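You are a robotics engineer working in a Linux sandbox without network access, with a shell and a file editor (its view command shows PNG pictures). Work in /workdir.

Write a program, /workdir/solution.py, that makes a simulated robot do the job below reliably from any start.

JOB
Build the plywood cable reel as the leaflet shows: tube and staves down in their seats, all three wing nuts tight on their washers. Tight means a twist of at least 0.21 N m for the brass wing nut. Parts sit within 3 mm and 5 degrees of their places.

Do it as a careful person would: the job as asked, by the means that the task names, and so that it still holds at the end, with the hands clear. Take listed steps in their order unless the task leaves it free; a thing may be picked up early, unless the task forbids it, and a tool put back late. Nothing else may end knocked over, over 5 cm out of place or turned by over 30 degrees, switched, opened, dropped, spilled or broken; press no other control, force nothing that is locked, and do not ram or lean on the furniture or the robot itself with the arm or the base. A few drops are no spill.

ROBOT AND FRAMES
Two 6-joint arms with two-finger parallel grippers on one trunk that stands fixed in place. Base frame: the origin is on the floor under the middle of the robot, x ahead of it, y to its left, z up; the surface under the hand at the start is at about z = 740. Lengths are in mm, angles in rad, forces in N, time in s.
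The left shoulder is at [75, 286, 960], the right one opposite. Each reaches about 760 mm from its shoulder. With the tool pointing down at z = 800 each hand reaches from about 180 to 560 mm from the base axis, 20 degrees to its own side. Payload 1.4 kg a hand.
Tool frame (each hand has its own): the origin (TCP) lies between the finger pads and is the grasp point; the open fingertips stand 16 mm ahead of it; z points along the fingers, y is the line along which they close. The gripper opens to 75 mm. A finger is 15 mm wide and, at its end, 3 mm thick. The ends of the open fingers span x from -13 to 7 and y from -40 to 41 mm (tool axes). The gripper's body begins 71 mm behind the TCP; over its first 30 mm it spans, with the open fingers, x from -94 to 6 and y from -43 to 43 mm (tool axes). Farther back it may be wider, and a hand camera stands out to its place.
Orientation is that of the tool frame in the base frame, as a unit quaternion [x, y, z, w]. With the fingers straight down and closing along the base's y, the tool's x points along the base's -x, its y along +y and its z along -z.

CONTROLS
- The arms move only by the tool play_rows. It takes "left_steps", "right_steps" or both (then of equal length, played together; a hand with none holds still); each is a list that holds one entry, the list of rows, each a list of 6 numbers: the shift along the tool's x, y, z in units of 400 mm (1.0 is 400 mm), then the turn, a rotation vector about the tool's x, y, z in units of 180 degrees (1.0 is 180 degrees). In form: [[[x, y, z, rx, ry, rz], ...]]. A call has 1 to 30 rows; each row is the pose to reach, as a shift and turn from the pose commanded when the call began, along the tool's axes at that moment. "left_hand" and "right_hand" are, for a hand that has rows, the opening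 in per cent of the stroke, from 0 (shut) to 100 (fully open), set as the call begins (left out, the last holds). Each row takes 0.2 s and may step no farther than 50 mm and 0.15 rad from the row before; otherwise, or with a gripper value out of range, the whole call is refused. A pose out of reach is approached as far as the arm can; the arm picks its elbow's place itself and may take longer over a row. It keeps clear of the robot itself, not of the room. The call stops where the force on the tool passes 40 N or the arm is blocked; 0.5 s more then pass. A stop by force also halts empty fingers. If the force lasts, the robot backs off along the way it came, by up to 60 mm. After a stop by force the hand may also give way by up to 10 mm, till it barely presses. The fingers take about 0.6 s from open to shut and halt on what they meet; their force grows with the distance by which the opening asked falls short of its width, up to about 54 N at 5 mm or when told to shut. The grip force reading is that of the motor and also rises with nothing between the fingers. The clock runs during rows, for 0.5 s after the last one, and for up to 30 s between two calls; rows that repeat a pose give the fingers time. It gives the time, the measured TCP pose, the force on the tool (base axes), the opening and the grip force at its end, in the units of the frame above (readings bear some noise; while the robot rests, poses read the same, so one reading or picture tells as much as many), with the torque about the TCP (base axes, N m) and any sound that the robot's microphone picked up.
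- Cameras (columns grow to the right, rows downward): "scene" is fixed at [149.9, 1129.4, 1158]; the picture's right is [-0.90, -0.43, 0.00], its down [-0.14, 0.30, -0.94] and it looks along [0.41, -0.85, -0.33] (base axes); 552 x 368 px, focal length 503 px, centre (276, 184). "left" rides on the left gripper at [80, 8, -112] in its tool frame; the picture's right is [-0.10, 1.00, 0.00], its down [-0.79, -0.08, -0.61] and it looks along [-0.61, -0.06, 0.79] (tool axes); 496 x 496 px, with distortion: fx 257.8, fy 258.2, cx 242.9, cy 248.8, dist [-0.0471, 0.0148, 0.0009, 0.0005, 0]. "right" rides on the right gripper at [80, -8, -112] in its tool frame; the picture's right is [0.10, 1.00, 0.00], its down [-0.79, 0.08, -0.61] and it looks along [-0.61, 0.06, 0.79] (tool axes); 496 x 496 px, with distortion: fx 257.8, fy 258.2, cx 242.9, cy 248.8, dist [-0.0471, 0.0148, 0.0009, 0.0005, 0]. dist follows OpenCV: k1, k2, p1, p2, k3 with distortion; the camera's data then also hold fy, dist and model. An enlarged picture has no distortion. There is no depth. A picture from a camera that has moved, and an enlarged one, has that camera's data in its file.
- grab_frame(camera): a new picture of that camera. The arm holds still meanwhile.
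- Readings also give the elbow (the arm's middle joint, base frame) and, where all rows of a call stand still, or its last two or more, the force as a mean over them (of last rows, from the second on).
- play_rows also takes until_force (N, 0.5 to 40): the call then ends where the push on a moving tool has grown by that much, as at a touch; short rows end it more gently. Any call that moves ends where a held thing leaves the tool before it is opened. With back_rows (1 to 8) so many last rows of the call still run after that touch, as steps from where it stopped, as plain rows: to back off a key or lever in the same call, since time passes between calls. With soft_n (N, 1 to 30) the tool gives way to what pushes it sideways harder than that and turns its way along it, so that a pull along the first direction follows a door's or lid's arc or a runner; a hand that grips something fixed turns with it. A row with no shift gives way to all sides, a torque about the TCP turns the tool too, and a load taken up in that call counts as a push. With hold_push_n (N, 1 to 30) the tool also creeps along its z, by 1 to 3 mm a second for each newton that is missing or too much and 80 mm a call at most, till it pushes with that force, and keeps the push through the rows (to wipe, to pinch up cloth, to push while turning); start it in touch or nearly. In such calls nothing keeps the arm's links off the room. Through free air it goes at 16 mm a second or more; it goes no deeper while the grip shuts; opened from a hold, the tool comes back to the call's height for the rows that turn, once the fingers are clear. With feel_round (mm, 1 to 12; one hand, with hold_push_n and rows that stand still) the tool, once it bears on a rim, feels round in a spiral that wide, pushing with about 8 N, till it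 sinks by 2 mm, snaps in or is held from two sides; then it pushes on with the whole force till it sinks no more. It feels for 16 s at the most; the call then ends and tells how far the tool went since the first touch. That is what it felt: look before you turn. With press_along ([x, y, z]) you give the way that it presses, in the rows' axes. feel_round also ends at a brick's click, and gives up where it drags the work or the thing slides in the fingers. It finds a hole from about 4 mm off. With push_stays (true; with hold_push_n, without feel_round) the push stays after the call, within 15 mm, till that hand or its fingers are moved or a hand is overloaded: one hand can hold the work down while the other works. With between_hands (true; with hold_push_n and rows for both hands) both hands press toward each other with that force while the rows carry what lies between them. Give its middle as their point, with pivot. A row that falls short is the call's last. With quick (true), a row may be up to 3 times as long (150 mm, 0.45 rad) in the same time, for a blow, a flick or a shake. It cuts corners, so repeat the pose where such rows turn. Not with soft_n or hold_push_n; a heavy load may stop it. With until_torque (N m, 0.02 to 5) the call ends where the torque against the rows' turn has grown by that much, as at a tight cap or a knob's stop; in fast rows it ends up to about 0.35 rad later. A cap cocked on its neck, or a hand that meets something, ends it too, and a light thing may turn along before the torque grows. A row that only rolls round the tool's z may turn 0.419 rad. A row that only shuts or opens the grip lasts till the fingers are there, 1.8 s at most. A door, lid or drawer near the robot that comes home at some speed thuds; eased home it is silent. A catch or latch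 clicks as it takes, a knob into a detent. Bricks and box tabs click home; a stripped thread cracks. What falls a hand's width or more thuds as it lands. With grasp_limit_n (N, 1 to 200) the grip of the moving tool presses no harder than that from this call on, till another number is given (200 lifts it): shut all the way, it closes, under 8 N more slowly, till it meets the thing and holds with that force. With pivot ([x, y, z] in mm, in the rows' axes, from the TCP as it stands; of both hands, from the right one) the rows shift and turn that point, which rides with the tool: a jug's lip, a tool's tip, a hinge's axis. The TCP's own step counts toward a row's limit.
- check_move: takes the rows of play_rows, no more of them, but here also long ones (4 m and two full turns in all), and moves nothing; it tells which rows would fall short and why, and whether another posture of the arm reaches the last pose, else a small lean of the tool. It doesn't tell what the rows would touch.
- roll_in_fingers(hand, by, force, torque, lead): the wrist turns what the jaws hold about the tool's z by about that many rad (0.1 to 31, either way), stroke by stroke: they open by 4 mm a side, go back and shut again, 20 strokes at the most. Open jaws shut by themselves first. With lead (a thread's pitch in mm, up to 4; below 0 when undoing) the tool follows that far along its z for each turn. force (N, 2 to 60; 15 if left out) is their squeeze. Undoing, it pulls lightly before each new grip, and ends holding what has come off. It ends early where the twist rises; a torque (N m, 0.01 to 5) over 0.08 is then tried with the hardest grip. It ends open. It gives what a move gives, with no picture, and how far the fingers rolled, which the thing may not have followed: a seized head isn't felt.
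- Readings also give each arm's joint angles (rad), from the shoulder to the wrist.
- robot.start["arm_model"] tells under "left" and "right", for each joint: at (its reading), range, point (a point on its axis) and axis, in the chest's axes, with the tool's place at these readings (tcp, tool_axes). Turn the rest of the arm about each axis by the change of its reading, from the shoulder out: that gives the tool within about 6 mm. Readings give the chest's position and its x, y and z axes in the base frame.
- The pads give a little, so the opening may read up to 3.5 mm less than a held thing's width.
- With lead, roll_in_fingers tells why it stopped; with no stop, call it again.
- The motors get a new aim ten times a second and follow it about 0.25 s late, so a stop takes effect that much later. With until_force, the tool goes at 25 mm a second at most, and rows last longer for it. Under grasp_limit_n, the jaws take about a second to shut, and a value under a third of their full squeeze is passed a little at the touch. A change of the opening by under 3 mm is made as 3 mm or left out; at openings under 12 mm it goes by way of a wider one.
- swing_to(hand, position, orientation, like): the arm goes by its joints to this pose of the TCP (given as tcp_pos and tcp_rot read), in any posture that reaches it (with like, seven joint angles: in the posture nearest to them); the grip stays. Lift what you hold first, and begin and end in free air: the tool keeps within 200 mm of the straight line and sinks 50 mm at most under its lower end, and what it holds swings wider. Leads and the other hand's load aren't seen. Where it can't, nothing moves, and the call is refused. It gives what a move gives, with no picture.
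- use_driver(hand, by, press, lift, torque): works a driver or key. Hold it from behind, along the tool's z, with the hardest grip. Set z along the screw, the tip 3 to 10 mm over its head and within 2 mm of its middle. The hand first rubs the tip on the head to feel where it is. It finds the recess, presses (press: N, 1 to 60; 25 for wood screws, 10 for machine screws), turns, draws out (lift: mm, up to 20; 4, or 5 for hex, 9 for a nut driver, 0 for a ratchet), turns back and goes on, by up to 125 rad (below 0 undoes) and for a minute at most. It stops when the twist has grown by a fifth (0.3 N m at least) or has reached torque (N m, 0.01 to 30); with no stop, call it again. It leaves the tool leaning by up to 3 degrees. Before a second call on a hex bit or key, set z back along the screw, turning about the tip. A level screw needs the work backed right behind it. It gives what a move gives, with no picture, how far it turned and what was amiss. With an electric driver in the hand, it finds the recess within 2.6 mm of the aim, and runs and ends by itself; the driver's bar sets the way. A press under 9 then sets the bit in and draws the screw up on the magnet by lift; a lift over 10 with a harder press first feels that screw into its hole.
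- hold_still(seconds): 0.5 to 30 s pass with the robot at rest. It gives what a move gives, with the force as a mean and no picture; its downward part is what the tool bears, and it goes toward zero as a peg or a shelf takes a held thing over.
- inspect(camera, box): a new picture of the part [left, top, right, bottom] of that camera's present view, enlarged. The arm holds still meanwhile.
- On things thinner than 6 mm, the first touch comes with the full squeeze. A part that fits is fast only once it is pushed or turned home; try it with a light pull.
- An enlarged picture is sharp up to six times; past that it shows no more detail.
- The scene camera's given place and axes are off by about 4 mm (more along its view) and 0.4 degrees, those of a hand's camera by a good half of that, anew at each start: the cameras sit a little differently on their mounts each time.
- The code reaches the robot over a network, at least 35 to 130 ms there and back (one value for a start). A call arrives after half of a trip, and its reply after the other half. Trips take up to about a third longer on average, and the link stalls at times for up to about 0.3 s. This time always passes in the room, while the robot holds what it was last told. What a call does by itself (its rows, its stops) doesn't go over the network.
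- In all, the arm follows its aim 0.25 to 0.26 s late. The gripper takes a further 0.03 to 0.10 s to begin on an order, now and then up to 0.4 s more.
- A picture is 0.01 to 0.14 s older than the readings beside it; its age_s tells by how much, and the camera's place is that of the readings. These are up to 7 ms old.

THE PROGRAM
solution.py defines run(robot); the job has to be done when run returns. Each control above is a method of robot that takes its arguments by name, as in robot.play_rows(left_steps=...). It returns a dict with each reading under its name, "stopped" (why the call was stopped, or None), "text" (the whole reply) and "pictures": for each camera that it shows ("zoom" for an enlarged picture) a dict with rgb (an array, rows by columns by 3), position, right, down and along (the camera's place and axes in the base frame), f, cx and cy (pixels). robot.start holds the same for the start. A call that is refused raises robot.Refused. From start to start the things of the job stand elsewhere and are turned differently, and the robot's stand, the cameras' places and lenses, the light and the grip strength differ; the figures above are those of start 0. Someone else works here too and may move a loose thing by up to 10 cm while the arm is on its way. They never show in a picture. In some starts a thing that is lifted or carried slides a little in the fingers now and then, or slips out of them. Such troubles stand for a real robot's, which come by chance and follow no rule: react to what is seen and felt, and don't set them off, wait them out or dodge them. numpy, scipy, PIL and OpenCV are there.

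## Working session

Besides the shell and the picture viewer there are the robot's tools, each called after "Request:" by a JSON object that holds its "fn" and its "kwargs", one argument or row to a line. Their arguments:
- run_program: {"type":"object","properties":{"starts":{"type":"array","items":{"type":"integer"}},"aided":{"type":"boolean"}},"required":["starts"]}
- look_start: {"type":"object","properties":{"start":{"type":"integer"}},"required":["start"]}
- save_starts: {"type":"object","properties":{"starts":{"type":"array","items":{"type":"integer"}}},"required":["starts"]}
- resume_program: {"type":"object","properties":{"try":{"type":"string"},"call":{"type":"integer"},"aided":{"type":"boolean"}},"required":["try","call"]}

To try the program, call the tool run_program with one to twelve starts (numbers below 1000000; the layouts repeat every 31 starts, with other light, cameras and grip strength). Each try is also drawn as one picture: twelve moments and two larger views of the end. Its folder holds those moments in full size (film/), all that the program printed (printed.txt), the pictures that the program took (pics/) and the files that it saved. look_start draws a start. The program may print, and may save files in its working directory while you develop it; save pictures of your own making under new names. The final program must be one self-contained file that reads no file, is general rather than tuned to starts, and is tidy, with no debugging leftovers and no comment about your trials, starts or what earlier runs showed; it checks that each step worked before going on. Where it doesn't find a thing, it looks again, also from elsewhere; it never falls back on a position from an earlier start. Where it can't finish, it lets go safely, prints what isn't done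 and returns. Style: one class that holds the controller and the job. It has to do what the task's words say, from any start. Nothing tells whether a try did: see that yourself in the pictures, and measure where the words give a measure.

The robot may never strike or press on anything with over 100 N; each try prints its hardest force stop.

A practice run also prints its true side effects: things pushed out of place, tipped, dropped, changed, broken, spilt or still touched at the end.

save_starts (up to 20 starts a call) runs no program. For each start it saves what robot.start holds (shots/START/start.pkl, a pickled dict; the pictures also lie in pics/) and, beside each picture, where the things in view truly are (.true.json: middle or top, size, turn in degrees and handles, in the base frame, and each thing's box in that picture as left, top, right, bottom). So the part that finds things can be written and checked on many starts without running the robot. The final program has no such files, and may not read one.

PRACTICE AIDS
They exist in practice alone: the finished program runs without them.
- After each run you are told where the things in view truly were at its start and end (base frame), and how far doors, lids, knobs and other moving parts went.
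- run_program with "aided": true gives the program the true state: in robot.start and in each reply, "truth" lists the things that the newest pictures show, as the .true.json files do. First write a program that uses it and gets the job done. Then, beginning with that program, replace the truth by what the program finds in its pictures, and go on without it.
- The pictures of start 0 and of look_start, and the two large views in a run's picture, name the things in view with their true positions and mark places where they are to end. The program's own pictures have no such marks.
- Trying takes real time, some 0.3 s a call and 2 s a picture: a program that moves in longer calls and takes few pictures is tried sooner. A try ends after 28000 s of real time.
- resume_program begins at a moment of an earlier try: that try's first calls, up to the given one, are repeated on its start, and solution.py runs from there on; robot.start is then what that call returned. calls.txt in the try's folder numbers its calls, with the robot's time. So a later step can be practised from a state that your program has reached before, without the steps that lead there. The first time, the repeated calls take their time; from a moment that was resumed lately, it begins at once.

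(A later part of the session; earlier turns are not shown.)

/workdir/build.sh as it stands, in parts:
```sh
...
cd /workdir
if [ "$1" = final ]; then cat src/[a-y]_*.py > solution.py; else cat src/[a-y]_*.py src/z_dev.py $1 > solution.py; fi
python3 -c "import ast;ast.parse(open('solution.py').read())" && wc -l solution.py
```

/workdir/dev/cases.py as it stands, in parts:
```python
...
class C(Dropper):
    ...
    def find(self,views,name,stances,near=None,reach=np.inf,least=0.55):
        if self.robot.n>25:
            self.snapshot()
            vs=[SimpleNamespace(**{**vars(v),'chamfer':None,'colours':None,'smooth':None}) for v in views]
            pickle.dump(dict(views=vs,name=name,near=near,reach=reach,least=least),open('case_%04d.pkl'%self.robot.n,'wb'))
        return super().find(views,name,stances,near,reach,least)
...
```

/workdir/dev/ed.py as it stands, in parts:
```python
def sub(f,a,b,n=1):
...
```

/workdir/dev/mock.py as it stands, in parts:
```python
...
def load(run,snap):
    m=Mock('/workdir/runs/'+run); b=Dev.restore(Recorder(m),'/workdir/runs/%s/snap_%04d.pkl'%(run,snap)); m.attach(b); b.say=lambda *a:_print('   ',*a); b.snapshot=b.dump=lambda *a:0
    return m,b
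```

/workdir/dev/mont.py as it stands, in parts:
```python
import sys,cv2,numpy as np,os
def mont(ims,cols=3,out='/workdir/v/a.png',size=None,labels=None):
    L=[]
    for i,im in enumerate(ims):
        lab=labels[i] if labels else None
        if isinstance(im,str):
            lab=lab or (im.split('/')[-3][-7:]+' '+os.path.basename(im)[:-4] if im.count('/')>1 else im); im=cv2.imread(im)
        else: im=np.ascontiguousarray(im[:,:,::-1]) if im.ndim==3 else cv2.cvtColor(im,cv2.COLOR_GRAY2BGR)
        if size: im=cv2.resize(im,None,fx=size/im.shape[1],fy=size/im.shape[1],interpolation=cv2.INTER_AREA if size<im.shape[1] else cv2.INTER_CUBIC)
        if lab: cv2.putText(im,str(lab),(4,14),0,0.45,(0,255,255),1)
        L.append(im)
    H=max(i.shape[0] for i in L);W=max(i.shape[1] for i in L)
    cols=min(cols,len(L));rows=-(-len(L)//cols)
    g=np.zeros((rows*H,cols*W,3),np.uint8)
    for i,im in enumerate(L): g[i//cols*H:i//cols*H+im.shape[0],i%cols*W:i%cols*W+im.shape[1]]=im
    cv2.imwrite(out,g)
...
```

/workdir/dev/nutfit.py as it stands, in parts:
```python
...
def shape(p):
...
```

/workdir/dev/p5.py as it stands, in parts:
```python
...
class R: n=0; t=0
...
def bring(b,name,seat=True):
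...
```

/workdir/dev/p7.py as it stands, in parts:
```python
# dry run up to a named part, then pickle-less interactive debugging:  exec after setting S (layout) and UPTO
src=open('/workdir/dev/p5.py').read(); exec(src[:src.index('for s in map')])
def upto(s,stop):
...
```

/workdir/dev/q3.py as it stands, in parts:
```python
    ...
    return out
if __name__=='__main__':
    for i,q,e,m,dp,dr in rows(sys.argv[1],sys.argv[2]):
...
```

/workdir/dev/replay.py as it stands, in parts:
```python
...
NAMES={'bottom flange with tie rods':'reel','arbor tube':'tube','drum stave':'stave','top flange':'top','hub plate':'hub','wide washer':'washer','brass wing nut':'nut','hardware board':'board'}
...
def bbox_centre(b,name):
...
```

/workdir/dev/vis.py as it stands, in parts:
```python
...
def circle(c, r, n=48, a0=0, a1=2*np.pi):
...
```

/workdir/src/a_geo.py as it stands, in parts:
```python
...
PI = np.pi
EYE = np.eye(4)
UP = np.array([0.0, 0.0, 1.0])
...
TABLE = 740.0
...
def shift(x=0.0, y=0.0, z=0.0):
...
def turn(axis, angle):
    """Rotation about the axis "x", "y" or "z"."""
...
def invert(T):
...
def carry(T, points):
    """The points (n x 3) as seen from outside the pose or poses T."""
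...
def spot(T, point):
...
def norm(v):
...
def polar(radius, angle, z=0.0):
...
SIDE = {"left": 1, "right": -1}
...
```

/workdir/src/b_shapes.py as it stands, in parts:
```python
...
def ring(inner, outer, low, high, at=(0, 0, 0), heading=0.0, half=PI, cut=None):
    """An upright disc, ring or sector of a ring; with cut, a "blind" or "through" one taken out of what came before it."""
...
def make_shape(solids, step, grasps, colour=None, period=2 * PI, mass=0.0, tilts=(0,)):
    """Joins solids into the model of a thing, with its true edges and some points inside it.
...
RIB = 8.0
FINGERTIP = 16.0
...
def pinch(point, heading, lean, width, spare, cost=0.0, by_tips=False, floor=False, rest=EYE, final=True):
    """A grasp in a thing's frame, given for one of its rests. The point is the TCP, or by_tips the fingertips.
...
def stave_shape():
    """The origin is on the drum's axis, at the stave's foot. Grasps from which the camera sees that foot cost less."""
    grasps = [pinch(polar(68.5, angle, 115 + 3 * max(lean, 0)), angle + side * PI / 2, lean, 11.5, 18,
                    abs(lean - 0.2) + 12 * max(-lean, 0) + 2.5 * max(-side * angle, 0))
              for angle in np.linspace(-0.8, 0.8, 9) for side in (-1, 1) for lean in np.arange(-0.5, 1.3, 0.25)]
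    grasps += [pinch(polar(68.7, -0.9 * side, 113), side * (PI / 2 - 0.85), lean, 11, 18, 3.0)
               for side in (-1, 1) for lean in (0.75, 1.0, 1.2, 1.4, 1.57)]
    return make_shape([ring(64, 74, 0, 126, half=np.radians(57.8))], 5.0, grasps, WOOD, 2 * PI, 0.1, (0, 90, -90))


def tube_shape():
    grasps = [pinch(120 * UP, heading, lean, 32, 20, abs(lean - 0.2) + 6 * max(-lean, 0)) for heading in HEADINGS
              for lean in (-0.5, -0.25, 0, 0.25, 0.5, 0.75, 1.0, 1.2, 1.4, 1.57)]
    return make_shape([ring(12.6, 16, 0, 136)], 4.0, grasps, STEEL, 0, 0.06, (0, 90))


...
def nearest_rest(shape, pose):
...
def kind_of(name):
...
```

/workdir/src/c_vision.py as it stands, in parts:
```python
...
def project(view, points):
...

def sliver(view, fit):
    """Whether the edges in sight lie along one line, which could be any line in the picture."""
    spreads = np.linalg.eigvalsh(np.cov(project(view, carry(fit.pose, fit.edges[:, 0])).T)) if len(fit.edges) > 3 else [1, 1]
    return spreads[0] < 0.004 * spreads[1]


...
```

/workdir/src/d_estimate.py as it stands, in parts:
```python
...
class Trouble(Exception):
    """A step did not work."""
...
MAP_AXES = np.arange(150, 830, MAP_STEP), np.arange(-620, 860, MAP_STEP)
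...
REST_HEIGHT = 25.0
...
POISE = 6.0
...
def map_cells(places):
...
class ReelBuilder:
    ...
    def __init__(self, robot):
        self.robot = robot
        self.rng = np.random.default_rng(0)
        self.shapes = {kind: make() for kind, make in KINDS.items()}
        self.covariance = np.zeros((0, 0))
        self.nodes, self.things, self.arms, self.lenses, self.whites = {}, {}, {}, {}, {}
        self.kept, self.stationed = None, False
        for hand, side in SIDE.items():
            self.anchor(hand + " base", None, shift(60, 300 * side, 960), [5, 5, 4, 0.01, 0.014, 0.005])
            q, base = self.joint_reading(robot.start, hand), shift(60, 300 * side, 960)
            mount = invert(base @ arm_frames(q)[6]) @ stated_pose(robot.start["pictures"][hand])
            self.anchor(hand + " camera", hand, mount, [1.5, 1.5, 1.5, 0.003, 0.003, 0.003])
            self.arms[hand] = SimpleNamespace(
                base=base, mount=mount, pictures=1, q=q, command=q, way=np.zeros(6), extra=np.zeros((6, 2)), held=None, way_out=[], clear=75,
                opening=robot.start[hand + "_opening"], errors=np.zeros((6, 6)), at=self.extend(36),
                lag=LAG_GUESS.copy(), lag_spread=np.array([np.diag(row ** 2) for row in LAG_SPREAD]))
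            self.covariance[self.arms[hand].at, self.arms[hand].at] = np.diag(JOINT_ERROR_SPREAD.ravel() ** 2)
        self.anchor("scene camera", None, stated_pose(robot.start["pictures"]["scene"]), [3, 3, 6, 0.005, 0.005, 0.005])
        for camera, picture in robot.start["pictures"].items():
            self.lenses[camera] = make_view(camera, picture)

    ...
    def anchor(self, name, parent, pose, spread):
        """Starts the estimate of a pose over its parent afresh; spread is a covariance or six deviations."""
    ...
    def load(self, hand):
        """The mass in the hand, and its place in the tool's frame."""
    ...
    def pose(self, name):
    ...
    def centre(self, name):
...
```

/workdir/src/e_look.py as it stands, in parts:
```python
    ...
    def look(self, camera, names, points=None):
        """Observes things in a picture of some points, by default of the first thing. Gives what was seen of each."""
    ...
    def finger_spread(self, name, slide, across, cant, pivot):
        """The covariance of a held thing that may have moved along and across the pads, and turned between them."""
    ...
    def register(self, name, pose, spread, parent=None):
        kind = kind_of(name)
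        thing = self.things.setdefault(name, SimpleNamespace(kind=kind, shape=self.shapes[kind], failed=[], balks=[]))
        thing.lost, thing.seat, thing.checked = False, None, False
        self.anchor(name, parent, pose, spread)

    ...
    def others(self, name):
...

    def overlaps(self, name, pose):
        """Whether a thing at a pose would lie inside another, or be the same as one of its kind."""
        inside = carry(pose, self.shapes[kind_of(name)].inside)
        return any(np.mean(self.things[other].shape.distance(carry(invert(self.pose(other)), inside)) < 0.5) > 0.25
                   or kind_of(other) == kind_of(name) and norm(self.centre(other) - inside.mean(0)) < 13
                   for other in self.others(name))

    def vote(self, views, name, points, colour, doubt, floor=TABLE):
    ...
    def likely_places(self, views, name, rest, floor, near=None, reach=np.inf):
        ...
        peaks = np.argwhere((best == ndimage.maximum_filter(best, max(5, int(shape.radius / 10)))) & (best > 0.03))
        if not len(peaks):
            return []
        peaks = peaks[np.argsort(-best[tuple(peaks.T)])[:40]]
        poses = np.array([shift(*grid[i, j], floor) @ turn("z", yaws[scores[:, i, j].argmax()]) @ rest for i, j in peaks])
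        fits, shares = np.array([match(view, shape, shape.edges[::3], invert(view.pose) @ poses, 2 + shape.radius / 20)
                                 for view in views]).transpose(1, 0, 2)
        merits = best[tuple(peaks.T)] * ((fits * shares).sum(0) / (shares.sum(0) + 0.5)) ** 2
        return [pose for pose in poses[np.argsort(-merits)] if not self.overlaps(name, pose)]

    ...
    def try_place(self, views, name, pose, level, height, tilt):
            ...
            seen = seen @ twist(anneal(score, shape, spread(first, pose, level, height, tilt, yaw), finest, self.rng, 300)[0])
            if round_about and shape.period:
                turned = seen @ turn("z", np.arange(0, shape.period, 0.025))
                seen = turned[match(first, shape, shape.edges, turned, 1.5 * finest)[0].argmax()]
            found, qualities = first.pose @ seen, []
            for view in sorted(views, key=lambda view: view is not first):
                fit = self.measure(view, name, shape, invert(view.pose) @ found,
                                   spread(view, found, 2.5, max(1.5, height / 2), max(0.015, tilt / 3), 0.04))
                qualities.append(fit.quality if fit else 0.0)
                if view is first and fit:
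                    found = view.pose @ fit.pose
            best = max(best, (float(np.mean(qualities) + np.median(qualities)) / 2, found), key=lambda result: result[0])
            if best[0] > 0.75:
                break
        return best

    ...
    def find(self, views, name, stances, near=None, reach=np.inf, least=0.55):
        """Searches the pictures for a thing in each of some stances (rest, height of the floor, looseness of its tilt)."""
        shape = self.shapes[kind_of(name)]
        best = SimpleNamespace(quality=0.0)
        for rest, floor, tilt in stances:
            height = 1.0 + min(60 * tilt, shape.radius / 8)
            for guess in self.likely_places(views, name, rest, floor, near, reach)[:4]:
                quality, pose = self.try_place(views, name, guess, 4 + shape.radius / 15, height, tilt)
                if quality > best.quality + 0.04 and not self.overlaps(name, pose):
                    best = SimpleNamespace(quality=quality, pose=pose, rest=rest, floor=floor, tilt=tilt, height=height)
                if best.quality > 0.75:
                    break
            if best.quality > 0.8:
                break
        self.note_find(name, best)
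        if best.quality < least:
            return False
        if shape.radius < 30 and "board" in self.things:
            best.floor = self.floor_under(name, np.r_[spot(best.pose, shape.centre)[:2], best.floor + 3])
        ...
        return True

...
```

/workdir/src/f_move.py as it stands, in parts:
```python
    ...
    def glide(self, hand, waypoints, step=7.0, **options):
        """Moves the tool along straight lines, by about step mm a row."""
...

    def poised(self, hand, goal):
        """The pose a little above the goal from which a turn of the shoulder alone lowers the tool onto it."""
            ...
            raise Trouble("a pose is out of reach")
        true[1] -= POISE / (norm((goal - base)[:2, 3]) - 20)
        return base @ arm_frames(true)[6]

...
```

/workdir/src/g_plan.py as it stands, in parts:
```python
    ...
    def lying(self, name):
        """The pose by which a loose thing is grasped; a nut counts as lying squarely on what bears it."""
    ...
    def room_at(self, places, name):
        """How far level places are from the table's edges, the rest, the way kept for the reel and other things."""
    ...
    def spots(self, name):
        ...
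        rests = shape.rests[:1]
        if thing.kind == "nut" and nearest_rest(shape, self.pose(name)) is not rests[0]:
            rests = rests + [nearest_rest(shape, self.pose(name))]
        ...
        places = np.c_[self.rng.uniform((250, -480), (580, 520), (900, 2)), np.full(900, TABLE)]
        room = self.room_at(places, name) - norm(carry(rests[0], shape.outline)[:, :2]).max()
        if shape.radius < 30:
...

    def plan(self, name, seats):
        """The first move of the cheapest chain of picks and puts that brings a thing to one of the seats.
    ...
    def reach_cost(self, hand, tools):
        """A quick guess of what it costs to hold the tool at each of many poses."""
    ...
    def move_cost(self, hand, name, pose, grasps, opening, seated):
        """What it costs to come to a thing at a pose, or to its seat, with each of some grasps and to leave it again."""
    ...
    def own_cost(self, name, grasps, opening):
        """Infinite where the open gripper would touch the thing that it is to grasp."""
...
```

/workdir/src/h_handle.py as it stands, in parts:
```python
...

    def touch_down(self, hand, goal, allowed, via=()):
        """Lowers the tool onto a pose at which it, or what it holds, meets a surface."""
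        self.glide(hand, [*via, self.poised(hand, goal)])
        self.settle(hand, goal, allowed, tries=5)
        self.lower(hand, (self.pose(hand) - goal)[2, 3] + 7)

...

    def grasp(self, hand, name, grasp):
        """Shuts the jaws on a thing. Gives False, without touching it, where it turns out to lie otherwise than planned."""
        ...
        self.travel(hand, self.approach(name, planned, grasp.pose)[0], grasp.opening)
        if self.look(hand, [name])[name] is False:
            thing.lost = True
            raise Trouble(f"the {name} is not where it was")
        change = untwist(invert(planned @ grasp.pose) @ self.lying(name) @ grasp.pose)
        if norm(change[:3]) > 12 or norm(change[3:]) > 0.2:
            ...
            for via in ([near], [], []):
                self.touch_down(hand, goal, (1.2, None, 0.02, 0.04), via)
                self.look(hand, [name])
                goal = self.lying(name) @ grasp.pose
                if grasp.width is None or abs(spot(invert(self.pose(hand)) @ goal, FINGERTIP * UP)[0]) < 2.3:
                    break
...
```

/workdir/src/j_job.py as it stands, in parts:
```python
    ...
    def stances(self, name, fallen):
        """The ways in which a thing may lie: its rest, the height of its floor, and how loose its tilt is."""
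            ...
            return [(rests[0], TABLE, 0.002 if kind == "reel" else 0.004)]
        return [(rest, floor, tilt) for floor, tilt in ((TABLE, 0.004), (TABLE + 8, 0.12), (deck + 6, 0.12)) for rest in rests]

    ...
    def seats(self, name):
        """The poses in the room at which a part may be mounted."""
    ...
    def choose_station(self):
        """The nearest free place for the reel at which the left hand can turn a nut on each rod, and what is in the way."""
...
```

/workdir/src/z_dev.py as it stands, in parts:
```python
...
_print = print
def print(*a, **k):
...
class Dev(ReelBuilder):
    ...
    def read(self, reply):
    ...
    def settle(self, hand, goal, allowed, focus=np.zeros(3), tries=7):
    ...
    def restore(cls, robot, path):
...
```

```bash
cd /workdir; grep -B2 -A3 "left the tool" runs/034*/steps.txt | cut -c1-170 | head -14; python3 - <<'EOF'
import pickle,glob,numpy as np
# fit quality between the jaws (the look just before a shut) and at hover
for run in sorted(glob.glob('/workdir/runs/03[245]*')):
    d=pickle.load(open(run+'/log.pkl','rb')); log=d['log']; out=[]
    fits={}
    for f in d['fits']: fits.setdefault(f['n'],[]).append(f)
    for i,(n,k,r) in enumerate(log,1):
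        if n=='inspect' and i<len(log) and log[i][0]=='play_rows' and 'grasp_limit_n' in log[i][1] and len(fits.get(i,[]))==1:
            f=fits[i][0]
            if f['quality']<0.65: out.append('%d %s %.2f n%d'%(i,f['name'],f['quality'],len(f['good'])))
    print(run[-11:],out)
EOF
```

```text
runs/034_start26/steps.txt-[670 1036s] nut 1 twist 0.03 10.8
runs/034_start26/steps.txt-[670 1036s] nut 1 stroke -10.31 3.14 10.8
runs/034_start26/steps.txt:!!    STOP 677 stopped in row 3 (left hand): the held thing left the tool; the commanded pose is now the measured one
runs/034_start26/steps.txt-[678 1046s] nut 1 stroke -10.85 0.33 5.0
runs/034_start26/steps.txt-[683 1054s] nut 1 twist 0.25 10.5
runs/034_start26/steps.txt-[684 1055s] nut 1 twist 0.45 10.8
032_start43 []
032_start47 []
032_start52 []
032_start56 []
034_start14 []
034_start26 []
034_start27 []
/034_start5 []
035_start11 []
035_start24 ['400 nut 0 0.00 n0']
/035_start3 ['295 washer 2 0.24 n41', '415 washer 1 0.32 n44']
/035_start8 []
```

```bash
cd /workdir; cat dev/p5.py; cat dev/ed.py; sed -n 1,187p src/a_geo.py | grep -n -A14 "^def pointing"; ls /tmp/rp_*; cat /tmp/c1.txt /tmp/c2.txt
```

```text
# kinematic dry run of the planner on a survey snapshot
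exec(open('/workdir/dev/replay.py').read())
class R: n=0; t=0
print=_print
def park(b,h): b.arms[h].q=arm_joints(pointing(polar(250,0.6*SIDE[h],40),0.6*SIDE[h],0.2))
RT=[]
def go(b,h,tool,opening):
    park(b,OTHER[h]); q=b.solve(h,tool); t0=time.time(); rows=b.route(h,q,opening); RT.append((time.time()-t0,len(rows))); b.arms[h].q=q; return len(rows)
def bring(b,name,seat=True):
    out=[]; t0=time.time(); th=b.things[name]
    for it in range(6):
        m=b.next_move(name,b.seats(name) if seat else None); 
        if it==0: c=b.chain[0][2]
        h=m.hand; g=m.grasp
        a=b.approach(name,b.lying(name),g.pose); n1=go(b,h,a[0],g.opening)
        b.anchor(name,h,invert(g.pose),np.ones(6)); b.arms[h].held=name; th.grasp=g
        tool=b.entry(name,m.place)[0]@g.pose if m.last and seat else b.approach(name,m.place,g.pose)[0]
        n2=go(b,h,tool,g.width or 20); b.arms[h].held=None
        lean=np.degrees(np.arccos(-a[0][2,2])); lean2=np.degrees(np.arccos(-tool[2,2]))
        out.append('%s%s(%.0f>%.0f,%d,%d)'%(h[0].upper(),'~' if g.width is None else '',lean,lean2,n1,n2))
        b.anchor(name,None,m.result,np.ones(6)); b.arms[h].q=b.solve(h,b.approach(name,b.entry(name,m.place)[-1] if m.last and seat else m.place,g.pose)[0])
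        if m.last:
            if seat: b.reparent(name,'reel'); th.seat=b.nodes[name].pose
            break
    return '%s %.0f %s %.0fs'%(name,c,' '.join(out),time.time()-t0)
for s in map(int,sys.argv[1:]):
    b=Dev.restore(R(),glob.glob(f'/workdir/snaps/{s}/*.pkl')[0]); o=[]; b.say=lambda *a:0; s<12 and b.place_board()
    place,blk=b.choose_station(); b.kept=(b.centre('reel')[:2],place)
    for name in blk:
        try: o.append(bring(b,name,False))
        except Trouble as e: o.append('!!! %s'%e)
    b.nodes['reel'].pose[:2,3]=place; b.kept=None
    for name in b.others(None):
        if kind_of(name)=='nut' and b.shaded(name):
            try: o.append('SHADE '+bring(b,name,False))
            except Trouble as e: o.append('!!! shade %s'%e)
    for name in ['tube','stave 0','stave 1','stave 2','top','hub','washer 0','washer 1','washer 2','nut 0','nut 1','nut 2']:
        try: o.append(bring(b,name))
        except Trouble as e:
            o.append('!!! %s %s'%(name,e)); 
            for a in b.arms.values(): a.held=None
            b.anchor(name,None,b.seats(name)[0],np.ones(6)); b.reparent(name,'reel'); b.things[name].seat=b.nodes[name].pose
    print(s,' | '.join(o),flush=True)
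    print(s,'routes: max %.1fs mean %.2fs rows %.1f'%(max(r[0] for r in RT),np.mean([r[0] for r in RT]),np.mean([r[1] for r in RT]))); RT.clear()
def sub(f,a,b,n=1):
    f='/workdir/src/'+f if not f.startswith(('/','src','dev')) else f
    s=open(f).read(); assert s.count(a)>=1,(f,a); assert n==0 or s.count(a)==n,(f,a,s.count(a)); open(f,'w').write(s.replace(a,b))
183:def pointing(position, heading, lean=0.0, roll=0.0):
184-    """The tool pointing down, leaning outward in the direction heading, and rolled about its own z."""
185-    return shift(*position) @ turn("z", heading) @ turn("y", PI - lean) @ turn("z", roll)
186-
187-
/tmp/rp_035_start3:
case_0049.pkl
case_0064.pkl
case_0070.pkl
snap_0021.pkl
snap_0032.pkl
snap_0049.pkl
snap_0064.pkl
snap_0070.pkl
steps.txt

/tmp/rp_035_start8:
snap_0021.pkl
snap_0031.pkl
steps.txt
```

```bash
cd /workdir; cat > /tmp/e1.py <<'EOF'
exec(open('/workdir/dev/ed.py').read())
sub('h_handle.py','''    def touch_down(self, hand, goal, allowed, via=()):
        """Lowers the tool onto a pose at which it, or what it holds, meets a surface."""
        self.glide(hand, [*via, self.poised(hand, goal)])
        self.settle(hand, goal, allowed, tries=5)
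''','''    def touch_down(self, hand, goal, allowed, via=(), clearance=0.0):
        """Lowers the tool onto a pose at which it, or what it holds, meets a surface; it is aimed some clearance higher."""
        above = self.poised(hand, goal, clearance)
        self.glide(hand, [*via, self.poised(hand, above)])
        self.settle(hand, above, allowed, tries=5)
''')
sub('f_move.py','def poised(self, hand, goal):','def poised(self, hand, goal, height=POISE):')
sub('f_move.py','true[1] -= POISE / (','true[1] -= height / (')
sub('h_handle.py','''        if self.look(hand, [name])[name] is False:
            thing.lost = True
            raise Trouble(f"the {name} is not where it was")
        change =''','''        self.expect(hand, name)
        change =''')
sub('h_handle.py','''                self.touch_down(hand, goal, (1.2, None, 0.02, 0.04), via)
                self.look(hand, [name])
''','''                self.touch_down(hand, goal, (1.2, None, 0.02, 0.04), via, RIB * (thing.kind == "washer"))
                (self.look if grasp.width is None else self.expect)(hand, name)
''') if 0 else None
sub('h_handle.py','''                self.touch_down(hand, goal, (1.2, None, 0.02, 0.04), via)
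                self.look(hand, [name])
                goal = self.lying(name) @ grasp.pose
                if grasp.width is None or abs(''','''                self.touch_down(hand, goal, (1.2, None, 0.02, 0.04), via, RIB * (thing.kind == "washer"))
                if grasp.width is None:
                    break
                self.expect(hand, name)
                goal = self.lying(name) @ grasp.pose
                if abs(''')
sub('h_handle.py','''    def grasp(self, hand, name, grasp):''','''    def expect(self, hand, name):
        """Makes sure that a loose thing is about where it is thought to be."""
        if self.look(hand, [name])[name] is False:
            self.things[name].lost = True
            self.things[name].absent.append(self.centre(name))
            raise Trouble(f"the {name} is not where it was")

    def grasp(self, hand, name, grasp):''')
sub('e_look.py','failed=[], balks=[]))','failed=[], balks=[], absent=[]))')
sub('z_dev.py','failed=[], balks=[])','failed=[], balks=[], absent=[])')
sub('b_shapes.py','''    return make_shape([ring(12.6, 16, 0, 136)]''','''    grasps += [pinch(polar(5, heading, 68), heading, PI / 2 + lean, 32, 13, 2.0, by_tips=True, final=False)
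               for heading in HEADINGS for lean in (-0.85, -0.6, -0.3, 0, 0.3, 0.6, 0.85)]
    return make_shape([ring(12.6, 16, 0, 136)]''')
sub('b_shapes.py','''    return make_shape([ring(64, 74, 0, 126''','''    grasps += [pinch(polar(68.7, -0.9 * side, 63), side * (PI / 2 - 0.85), lean, 11, 18, 3.0, final=False)
               for side in (-1, 1) for lean in np.r_[0.75:2.4:0.27, -2.37:-0.7:0.27]]
    return make_shape([ring(64, 74, 0, 126''')
sub('g_plan.py','''        if thing.kind == "nut" and nearest_rest(shape, self.pose(name)) is not rests[0]:''','''        if nearest_rest(shape, self.pose(name)) is not rests[0]:''')
sub('g_plan.py','''norm(carry(rests[0], shape.outline)[:, :2]).max()''','''max(norm(carry(rest, shape.outline)[:, :2]).max() for rest in rests)''')
EOF
python3 /tmp/e1.py; sed -n '/^def pinch/,/^def drive/p' src/b_shapes.py | head -16; python3 - <<'EOF'
exec(open('/workdir/dev/replay.py').read())
for l in (0.72,1.0,1.57,2.0,2.42):
    g=pinch(polar(5,0,68),0,l,32,13,by_tips=True); _print(l,spot(g.pose,FINGERTIP*UP).round(1),g.pose[:3,3].round(1))
EOF
```

```text
def pinch(point, heading, lean, width, spare, cost=0.0, by_tips=False, floor=False, rest=EYE, final=True):
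    """A grasp in a thing's frame, given for one of its rests. The point is the TCP, or by_tips the fingertips.

    With floor the fingertips stand on a surface there. Without a width, the thing turns as it likes in the jaws. The jaws
    come wider by spare; where that is negative, they hold by spreading in a hole.
    """
    pose = pointing(point, heading, lean)
    if by_tips or floor:
        x = 5 * np.sin(1.6 * lean)
        pose = shift(z=6 * abs(np.sin(lean)) - x * np.sin(lean)) @ pose @ shift(-x, 0, -FINGERTIP)
    return SimpleNamespace(pose=invert(rest) @ pose, up=rest[2, :3], width=width, opening=(width or 0) + spare, cost=cost,
                           shut=width + 12 if spare < 0 else 0, floor=floor, final=final)


def drive_holes():
0.72 [ 8.4  0.  72. ] [-2.1  0.  84. ]
1.0 [ 7.7  0.  73. ] [-5.8  0.  81.7]
1.57 [ 5.  0. 74.] [-11.   0.  74.]
2.0 [ 5.1  0.  73.5] [-9.4  0.  66.8]
2.42 [ 7.5  0.  72. ] [-3.1  0.  60. ]
```

```bash
cd /workdir; python3 - <<'EOF'
exec(open('/workdir/dev/ed.py').read())
sub('b_shapes.py','for lean in np.r_[0.75:2.4:0.27, -2.37:-0.7:0.27]]','for lean in np.arange(0.75, 2.4, 0.27)]')
EOF
cat > dev/p8.py <<'EOF'
# p8.py name rest count : coverage of fallen things
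import sys
args=sys.argv[1:]; sys.argv=sys.argv[:1]
exec(open('/workdir/dev/p5.py').read())
name,k,count=args[0].replace('_',' '),int(args[1]),int(args[2]); rng=np.random.default_rng(1)
for i in range(count):
    s=int(rng.integers(12,24))
    b=Dev.restore(R(),glob.glob(f'/workdir/snaps/{s}/*.pkl')[0]); b.say=lambda *a:0
    b.nodes['reel'].pose[:2,3]=b.choose_station()[0]; b.kept=None
    if name!='tube': b.things['tube'].lost=True
    sh=b.things[name].shape
    while True:
        p=np.r_[rng.uniform((320,-350),(640,350)),TABLE]; yaw=rng.uniform(0,2*PI); pose=shift(*p)@turn('z',yaw)@sh.rests[k]
        if b.room_at(carry(pose,sh.outline),name).min()>8: break
    b.anchor(name,None,pose,np.ones(6)); t0=time.time()
    try: o=bring(b,name)
    except Trouble as e: o='!!! %s %.0fs'%(e,time.time()-t0)
    print(s,p[:2].round(),round(np.degrees(yaw)),o,flush=True)
EOF
OMP_NUM_THREADS=1 timeout 560 python3 dev/p8.py tube 1 16; ls /tmp/rp_*/case*|wc -l
```

```text
17 [ 624. -249.] 342 !!! no way to move the tube 2s
18 [582. 128.] 283 tube 46 L(10>80,16,28) 3s
22 [ 509. -333.] 242 tube 46 R(33>57,29,29) 5s
14 [ 447. -346.] 94 tube 33 R(33>57,22,25) 8s
18 [ 639. -180.] 92 tube 48 R(23>23,13,35) R(33>57,10,35) 16s
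17 [631. 192.] 285 tube 15 L(23>73,17,23) L(0>0,16,21) 6s
20 [636. 181.] 130 !!! no way to move the tube 2s
21 [ 481. -338.] 178 tube 34 R(0>0,12,17) R(17>73,28,16) L(43>43,25,28) 16s
19 [626. 318.] 287 tube 20 L(23>73,17,31) L(43>43,9,26) 7s
23 [557. 105.] 218 tube 50 L(17>73,27,24) L(29>29,12,8) 8s
17 [ 584. -307.] 33 tube 35 R(17>17,14,25) R(17>73,7,25) R(14>14,16,20) L(0>0,16,29) 9s
12 [628. 177.] 122 tube 33 L(23>23,13,8) L(23>73,7,16) R(29>29,16,10) 10s
23 [ 454. -293.] 334 tube 32 R(23>73,16,18) R(14>14,13,18) L(0>0,17,18) 11s
13 [ 469. -286.] 227 tube 41 R(33>57,30,32) R(29>29,28,19) L(0>0,30,32) 15s
18 [613. 119.] 249 !!! no way to move the tube 2s
19 [629. 102.] 341 tube 30 L(34>34,13,21) R(17>73,11,26) L(43>43,23,25) 8s
37
```

```bash
cd /workdir; python3 - <<'EOF'
exec(open('/workdir/dev/ed.py').read())
sub('b_shapes.py','''    grasps += [pinch(polar(5, heading, 68), heading, PI / 2 + lean, 32, 13, 2.0, by_tips=True, final=False)
               for heading in HEADINGS for lean in (-0.85, -0.6, -0.3, 0, 0.3, 0.6, 0.85)]''','''    grasps += [pinch(polar(depth, heading, 68), heading, PI / 2 + lean, 32, spare, cost, by_tips=True, final=False)
               for depth, spare, cost in ((6, 14, 2.0), (3, 11, 10.0)) for heading in HEADINGS
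               for lean in (-0.6, -0.3, 0, 0.3, 0.6, 0.85)]''')
EOF
(OMP_NUM_THREADS=1 timeout 500 python3 dev/p8.py stave_0 1 12 > /tmp/a.txt &  OMP_NUM_THREADS=1 timeout 500 python3 dev/p8.py stave_0 2 12 > /tmp/b.txt; wait); cat /tmp/a.txt; echo; cat /tmp/b.txt; ls /tmp/rp_*/case*|wc -l; pgrep -f cases.py
```

```text
17 [533. -31.] 211 stave 0 25 L(46>69,25,20) 0s
18 [636. 181.] 130 stave 0 60 R(43>43,20,26) R(46>69,8,16) R(57>57,10,20) L(29>29,15,6) 2s
22 [592.  74.] 290 stave 0 27 R(46>69,21,20) L(57>57,24,23) 1s
19 [ 513. -149.] 282 stave 0 17 R(42>80,12,25) L(29>29,21,23) 1s
21 [ 503. -239.] 343 stave 0 29 R(41>90,14,16) R(29>29,22,7) L(43>43,24,31) 2s
15 [ 412. -282.] 267 stave 0 25 R(46>69,22,20) L(57>57,27,22) 2s
18 [ 635. -348.] 132 stave 0 46 R(41>41,20,15) R(46>69,5,16) R(57>57,10,20) L(29>29,15,6) 2s
19 [ 485. -137.] 63 stave 0 18 L(42>80,14,18) L(29>29,10,25) 1s
17 [ 570. -336.] 59 !!! no way to move the stave 0 0s
17 [ 631. -345.] 157 stave 0 39 R(50>50,18,14) R(46>69,11,16) R(29>29,18,21) 1s
19 [ 332. -256.] 290 stave 0 32 L(58>58,19,17) L(42>80,31,16) L(29>29,11,26) 2s
15 [ 460. -317.] 88 stave 0 27 R(46>69,22,23) L(72>72,28,28) L(14>14,15,17) 3s

17 [533. -31.] 211 !!! no way to move the stave 0 0s
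18 [636. 181.] 130 !!! no way to move the stave 0 0s
22 [592.  74.] 290 !!! no way to move the stave 0 0s
19 [ 513. -149.] 282 !!! no way to move the stave 0 0s
21 [ 503. -239.] 343 !!! no way to move the stave 0 0s
15 [ 412. -282.] 267 !!! no way to move the stave 0 1s
18 [ 635. -348.] 132 !!! no way to move the stave 0 0s
19 [ 485. -137.] 63 !!! no way to move the stave 0 0s
17 [ 570. -336.] 59 !!! no way to move the stave 0 0s
17 [587.  12.] 46 !!! no way to move the stave 0 0s
18 [634. 162.] 299 !!! no way to move the stave 0 0s
18 [623. 213.] 103 !!! no way to move the stave 0 0s
39
```

```bash
cd /workdir; cat > /tmp/arch.py <<'EOF'
import sys
sys.argv=sys.argv[:1]
exec(open('/workdir/dev/p5.py').read())
b=Dev.restore(R(),glob.glob(f'/workdir/snaps/17/*.pkl')[0]); name='stave 0'; sh=b.things[name].shape
for n in b.things: b.things[n].lost=True
rng=np.random.default_rng(0)
for cant in (0.15,0.25,0.35,0.5):
  for spare in (18,26):
    gs=[]
    for side in (-1,1):
      for lean in (-0.5,0,0.5):
        g=pinch(polar(68.5,0,118),side*PI/2,lean,11.5,spare); P=shift(68.5,0,124)
        gs.append(P@turn('y',cant)@invert(P)@g.pose)
    gs=np.array(gs); ok=0; reach=0
    for i in range(60):
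        pose=shift(*rng.uniform((380,-350),(640,350)),TABLE)@turn('z',rng.uniform(0,2*PI))@sh.rests[2]
        best=np.inf; rc=np.inf
        for P in (pose,pose@shift(z=126)@turn('x',PI)):
            for h in SIDE:
                best=min(best,b.move_cost(h,name,P,gs,11.5+spare,False).min()); rc=min(rc,b.reach_cost(h,P@gs).min())
        ok+=np.isfinite(best); reach+=np.isfinite(rc)
    print(cant,spare,ok,reach,np.isfinite(b.own_cost(name,gs,11.5+spare)).sum(), (sh.rests[2]@gs[1])[2,2].round(2))
EOF
OMP_NUM_THREADS=1 python3 /tmp/arch.py; cat /tmp/c1.txt /tmp/c2.txt | cut -c1-150 | tail -8; ls /tmp/rp_*/case* | sed 's/.*rp_035_start//; s/.pkl//' | tr '\n' ' '
```

```text
0.15 18 0 60 4 -0.15
0.15 26 0 60 4 -0.15
0.25 18 49 60 4 -0.25
0.25 26 47 60 4 -0.25
0.35 18 53 60 4 -0.34
0.35 26 54 60 4 -0.34
0.5 18 0 60 0 -0.48
0.5 26 56 60 6 -0.48
   TEXT 210 heard: thud
test drop
test drop
   TEXT 387 heard: thud
test drop
the jaws missed the nut 0
the nut 0 is not where it was
not done: nut 0, nut 2
11/case_0048 11/case_0052 11/case_0056 11/case_0060 24/case_0215 24/case_0287 24/case_0393 24/case_0411 24/case_0414 24/case_0434 24/case_0441 24/case_0444 24/case_0464 24/case_0469 24/case_0473 24/case_0490 24/case_0532 24/case_0535 24/case_0555 24/case_0560 3/case_0049 3/case_0064 3/case_0070 3/case_0171 3/case_0306 3/case_0323 3/case_0329 3/case_0373 3/case_0376 3/case_0396 3/case_0401 3/case_0425 3/case_0445 3/case_0466 3/case_0471 8/case_0209 8/case_0217 8/case_0225 8/case_0233 
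```

```bash
cd /workdir; cat > /tmp/e2.py <<'EOF'
exec(open('/workdir/dev/ed.py').read())
sub('b_shapes.py','''                           shut=width + 12 if spare < 0 else 0, floor=floor, final=final)''','''                           shut=width + 12 if spare < 0 else 0, floor=floor, final=final, held=invert(pose) @ rest)''')
sub('b_shapes.py','''    return make_shape([ring(64, 74, 0, 126''','''    for side, lean in [(-1, 0), (-1, 0.5), (1, 0), (1, 0.5)]:
        # With its hollow down a stave can be reached only by one end and from a little above; it squares up in the jaws.
        grasps.append(pinch(polar(68.5, 0, 118), side * PI / 2, lean, 11.5, 22, 12.0, final=False))
        grasps[-1].pose = shift(68.5, 0, 124) @ turn("y", 0.27) @ shift(-68.5, 0, -124) @ grasps[-1].pose
    return make_shape([ring(64, 74, 0, 126''')
sub('h_handle.py','''            if grasp.width is None:
                self.nodes[name].pose = invert(grasp.pose)
''','''            if grasp.width is None or not np.allclose(grasp.pose @ grasp.held, EYE):
                self.anchor(name, hand, grasp.held, self.finger_spread(name, 3, 1, 0.03, 0.1))
''')
sub('d_estimate.py','''        self.kept, self.stationed = None, False
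''','''        self.kept, self.stationed = None, False
        self.inland = np.ones([len(axis) for axis in MAP_AXES])
''')
sub('e_look.py','''    def overlaps(self, name, pose):
        """Whether a thing at a pose would lie inside another, or be the same as one of its kind."""
        inside = carry(pose, self.shapes[kind_of(name)].inside)
        return any(np.mean(self.things[other].shape.distance(carry(invert(self.pose(other)), inside)) < 0.5) > 0.25
                   or kind_of(other) == kind_of(name) and norm(self.centre(other) - inside.mean(0)) < 13
                   for other in self.others(name))
''','''    def plausible(self, name, pose):
        """Whether a thing at a pose would be over the table, not in mid-air, and neither inside another nor the same as one."""
        shape = self.shapes[kind_of(name)]
        inside, outline = carry(pose, shape.inside), carry(pose, shape.outline)
        borne = kind_of(name) == "flange" or outline[:, 2].min() < TABLE + REST_HEIGHT + 12
        for other in self.others(name):
            distance, frame = self.things[other].shape.distance, invert(self.pose(other))
            if (np.mean(distance(carry(frame, inside + 3 * UP * (shape.radius < 30))) < 0.5) > 0.25
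                    or kind_of(other) == kind_of(name) and norm(self.centre(other) - inside.mean(0)) < 0.65 * min(shape.radius, 20)):
                return False
            borne = borne or distance(carry(frame, outline)).min() < 6
        return borne and self.inland[map_cells(inside.mean(0))] > 0
''')
sub('e_look.py','if not self.overlaps(name, pose)]','if self.plausible(name, pose)]')
sub('e_look.py','''                if quality > best.quality + 0.04 and not self.overlaps(name, pose):''','''                quality -= 0.15 * sum(norm(spot(pose, shape.centre) - place) < 15 for place in absent)
                if quality > best.quality + 0.04 and self.plausible(name, pose):''')
sub('e_look.py','''        best = SimpleNamespace(quality=0.0)
        for rest''','''        best, absent = SimpleNamespace(quality=0.0), self.things[name].absent if name in self.things else []
        for rest''')
sub('j_job.py','''for floor, tilt in ((TABLE, 0.004), (TABLE + 8, 0.12), (deck + 6, 0.12))''','''for floor, tilt in ((TABLE + 2, 0.07), (TABLE + 10, 0.15), (deck + 6, 0.12))''')
EOF
python3 /tmp/e2.py; cat > dev/p9.py <<'EOF'
# p9.py start/call ... : the saved searches against the truth
exec(open('/workdir/dev/replay.py').read()); print=_print
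class R: n=0; t=0
def case(spec):
    s,n=spec.split('/'); n=int(n); d='/tmp/rp_035_start%s/'%s
    b=Dev.restore(R(),d+'snap_%04d.pkl'%n); c=pickle.load(open(d+'case_%04d.pkl'%n,'rb')); b.say=lambda *a:0
    for v in c['views']: v.smooth=cv2.GaussianBlur(v.rgb.astype(np.float32),(0,0),0.7)
    log=pickle.load(open('/workdir/runs/035_start%s/log.pkl'%s,'rb'))['log']; tr={}
    for e in log[n-4:n]:
        for t in e[2].get('truth',[]):
            if NAMES.get(t['name'])==kind_of(c['name']): tr[tuple(t['centre'])]=t['tilt']
    return b,c,tr
if __name__=='__main__':
  for spec in sys.argv[1:]:
    b,c,tr=case(spec); name=c['name']; t0=time.time()
    ok=b.find(c['views'],name,b.stances(name,True),c['near'],c['reach'],c['least'])
    p=bbox_centre(b,name); near=min(tr,key=lambda x:norm(x-p)) if tr else None
    print(spec,name,len(c['views']),c['reach'],ok,b.finds[-1][1],*([p.round(),round(np.degrees(np.arccos(b.pose(name)[2,2]))),'truth',near,tr.get(near)] if ok else [tr]),'%.0fs'%(time.time()-t0),flush=True)
EOF
export OMP_NUM_THREADS=1; (python3 dev/p9.py 3/49 3/64 3/70 3/171 3/306 3/323 3/329 3/373 3/376 3/396 3/401 3/425 3/466 3/471 8/209 8/217 11/48 > /tmp/a.txt 2>&1 & python3 dev/p9.py 24/215 24/287 24/393 24/411 24/414 24/434 24/441 24/464 24/469 24/490 24/532 24/555 > /tmp/b.txt 2>&1; wait); cat /tmp/a.txt /tmp/b.txt | cut -c1-200
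```

```text
3/49 nut 2 2 140 True 0.89 [ 299. -136.  745.] 113 truth (298.0, -137.0, 745.0) 113 0s
3/64 tube 2 140 True 0.96 [504. 337. 821.] 1 truth (506.0, 336.0, 820.0) 0 0s
3/70 tube 2 140 True 0.94 [504. 338. 820.] 0 truth (506.0, 336.0, 820.0) 0 0s
3/171 stave 2 2 140 True 0.99 [ 602. -141.  803.] 0 truth (601.0, -146.0, 803.0) 0 1s
3/306 washer 2 2 140 True 1.0 [371.  -7. 749.] 0 truth (372.0, -10.0, 749.0) 0 0s
3/323 washer 2 2 140 True 0.93 [564. 101. 741.] 0 truth (373.0, 60.0, 757.0) 0 0s
3/329 washer 2 2 140 True 0.99 [416. 133. 885.] 1 truth (418.0, 131.0, 885.0) 0 1s
3/373 washer 0 2 140 False 0.41 {(374.0, 60.0, 757.0): 0, (468.0, 245.0, 887.0): 180, (423.0, 303.0, 887.0): 0} 0s
3/376 washer 0 3 140 True 0.92 [465. 246. 887.] 1 truth (468.0, 245.0, 887.0) 180 0s
3/396 washer 0 16 inf True 0.92 [738.  61. 743.] 42 truth (468.0, 245.0, 887.0) 180 3s
3/401 washer 0 2 140 True 0.97 [744.  57. 738.] 42 truth (468.0, 245.0, 887.0) 180 1s
3/425 washer 1 2 140 True 1.0 [379.  33. 749.] 0 truth (380.0, 32.0, 749.0) 0 0s
3/466 washer 0 2 140 True 0.97 [739.  72. 742.] 37 truth (468.0, 245.0, 887.0) 180 0s
3/471 washer 0 2 140 True 0.99 [741.  58. 741.] 40 truth (468.0, 245.0, 887.0) 180 1s
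8/209 hub 2 140 True 0.92 [ 406. -194.  751.] 4 truth (414.0, -195.0, 752.0) 4 0s
8/217 hub 2 140 True 0.91 [ 407. -194.  750.] 4 truth (414.0, -195.0, 752.0) 4 0s
11/48 tube 2 140 True 0.86 [597. 105. 756.] 90 truth (599.0, 104.0, 756.0) 90 1s
24/215 top 2 140 True 0.98 [492. 474. 768.] 4 truth (495.0, 480.0, 765.0) 4 0s
24/287 washer 2 2 140 True 1.0 [427. 107. 741.] 0 truth (433.0, 110.0, 741.0) 0 0s
24/393 nut 0 2 140 False 0.64 {(523.0, -12.0, 745.0): 113, (345.0, 21.0, 749.0): 90, (334.0, 12.0, 749.0): 0} 4s
24/411 nut 0 2 140 False 0.58 {(523.0, -12.0, 745.0): 113, (345.0, 21.0, 749.0): 90, (334.0, 12.0, 749.0): 0} 3s
24/414 nut 0 3 140 False 0.52 {(523.0, -12.0, 745.0): 113, (345.0, 21.0, 749.0): 90, (334.0, 12.0, 749.0): 0} 2s
24/434 nut 0 16 inf False 0.2 {(523.0, -12.0, 745.0): 113, (345.0, 21.0, 749.0): 90, (334.0, 12.0, 749.0): 0} 6s
24/441 nut 0 2 140 False 0.2 {(523.0, -12.0, 745.0): 113, (345.0, 21.0, 749.0): 90, (334.0, 12.0, 749.0): 0} 3s
24/464 nut 0 16 inf False 0.49 {(523.0, -12.0, 745.0): 113, (345.0, 21.0, 749.0): 90, (334.0, 12.0, 749.0): 0} 7s
24/469 nut 2 2 140 True 0.86 [343.  26. 763.] 63 truth (345.0, 21.0, 749.0) 90 2s
24/490 nut 1 2 140 True 0.78 [ 454. -153.  744.] 112 truth (461.0, -150.0, 745.0) 113 1s
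24/532 nut 0 2 140 False 0.25 {(422.0, 230.0, 902.0): 0, (345.0, 21.0, 749.0): 90, (334.0, 12.0, 749.0): 0} 2s
24/555 nut 0 16 inf True 0.85 [339.  19. 750.] 91 truth (345.0, 21.0, 749.0) 90 6s
```

```bash
cd /workdir; cat > /tmp/v1.py <<'EOF'
__name__='x'
exec(open('/workdir/dev/p9.py').read())
ims=[]
for spec in ['3/323','3/401','24/393']:
    b,c,tr=case(spec); name=c['name']; ok=b.find(c['views'],name,b.stances(name,True),c['near'],c['reach'],0.5)
    for v in c['views'][:2]:
        im=v.rgb.copy(); u=project(v,spot(invert(v.pose),b.centre(name))); cv2.circle(im,tuple(int(x) for x in u),22,(255,0,0),1); ims.append(im)
    print(b.inland[map_cells(b.centre(name))], b.off_back[map_cells(b.centre(name))])
cv2.imwrite('/workdir/v/a.png',np.vstack([np.hstack(ims[0::2]),np.hstack(ims[1::2])])[:,:,::-1])
EOF
python3 /tmp/v1.py
```

```text
184.0 184.0
5.656854249492381 5.656854249492381
60.0 460.0
```

View /workdir/v/a.png

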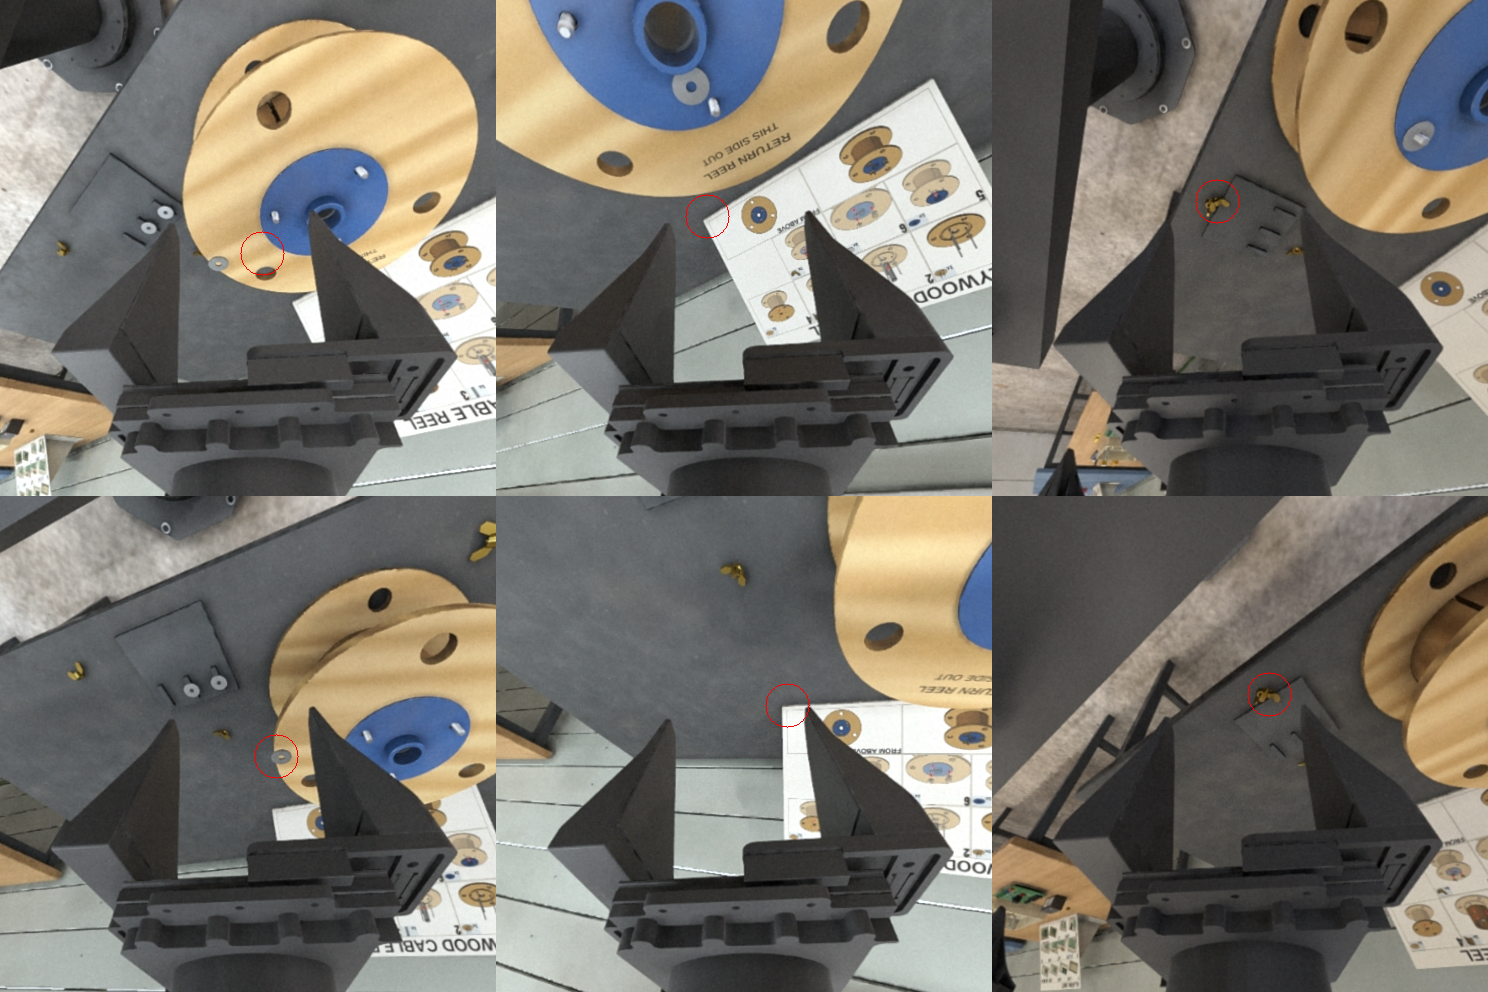

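```bash
cd /workdir; cat > /tmp/e3.py <<'EOF'
exec(open('/workdir/dev/ed.py').read())
sub('c_vision.py','def sliver(view, fit):','def sliver(view, fit, aspect=0.063):')
sub('c_vision.py','spreads[0] < 0.004 * spreads[1]','spreads[0] < aspect ** 2 * spreads[1]')
sub('e_look.py','qualities.append(fit.quality if fit else 0.0)','qualities.append(fit.quality * (0.5 if sliver(view, fit, 0.25 * (shape.radius < 30)) else 1) if fit else 0.0)')
sub('e_look.py','''            best = max(best, (float(np.mean(qualities) + np.median(qualities)) / 2, found), key=lambda result: result[0])
''','''            quality = float(np.mean(qualities) + np.median(qualities)) / 2 * (1 if len(views) > 1 else 0.78)
            best = max(best, (quality, found), key=lambda result: result[0])
''')
sub('e_look.py','return borne and self.inland[map_cells(inside.mean(0))] > 0','return borne and self.inland[map_cells(inside.mean(0))] > 0')
EOF
python3 /tmp/e3.py; export OMP_NUM_THREADS=1; python3 dev/p9.py 3/323 3/373 3/376 3/396 3/401 3/466 3/471 3/49 3/306 | cut -c1-160; cat > /tmp/v2.py <<'EOF'
__name__='x'
exec(open('/workdir/dev/p9.py').read())
b=Dev.restore(R(),'/workdir/runs/035_start24/snap_0464.pkl'); b.say=lambda *a:0
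for n,t in b.things.items():
    if t.kind in('nut','board'): print(n,t.lost,b.centre(n).round(),b.pose(n)[2,2].round(2)); t.shape=b.shapes[t.kind]
name='nut 2'; P=b.lying(name); print(P.round(2)); sh=b.things[name].shape
gs=[g for g in sh.grasps if P[2,:3]@g.up>0.97]; poses=np.array([g.pose for g in gs])
for h in SIDE: print(h,np.isfinite(b.reach_cost(h,P@poses)).sum(),np.isfinite(b.move_cost(h,name,P,poses,50,False)).sum(), b.move_cost(h,name,P,poses[:2],31.5,False))
print(b.plan(name,b.seats(name)) and b.chain)
EOF
python3 /tmp/v2.py
```

```text
3/323 washer 2 2 140 True 0.82 [416. 132. 884.] 2 truth (418.0, 131.0, 885.0) 0 1s
3/373 washer 0 2 140 False 0.32 {(374.0, 60.0, 757.0): 0, (468.0, 245.0, 887.0): 180, (423.0, 303.0, 887.0): 0} 0s
3/376 washer 0 3 140 True 0.92 [465. 246. 887.] 1 truth (468.0, 245.0, 887.0) 180 0s
3/396 washer 0 16 inf False 0.49 {(374.0, 60.0, 757.0): 0, (468.0, 245.0, 887.0): 180, (423.0, 303.0, 887.0): 0} 3s
3/401 washer 0 2 140 False 0.57 {(374.0, 60.0, 757.0): 0, (468.0, 245.0, 887.0): 180, (423.0, 303.0, 887.0): 0} 1s
3/466 washer 0 2 140 False 0.38 {(407.0, 221.0, 887.0): 0, (468.0, 245.0, 887.0): 180, (423.0, 303.0, 887.0): 0} 0s
3/471 washer 0 2 140 False 0.53 {(407.0, 221.0, 887.0): 0, (468.0, 245.0, 887.0): 180, (423.0, 303.0, 887.0): 0} 1s
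3/49 nut 2 2 140 True 0.89 [ 299. -136.  745.] 113 truth (298.0, -137.0, 745.0) 113 0s
3/306 washer 2 2 140 True 1.0 [371.  -7. 749.] 0 truth (372.0, -10.0, 749.0) 0 0s
board False [407.   6. 744.] 1.0
nut 0 True [ 423. -618.  747.] 1.0
nut 1 False [515. -14. 746.] -0.4
nut 2 False [331.  12. 747.] 1.0
[[  0.67  -0.74   0.   330.32]
 [  0.74   0.67   0.    11.74]
 [  0.     0.     1.   740.  ]
 [  0.     0.     0.     1.  ]]
left 43 0 [inf inf]
right 45 0 [inf inf]
None
```

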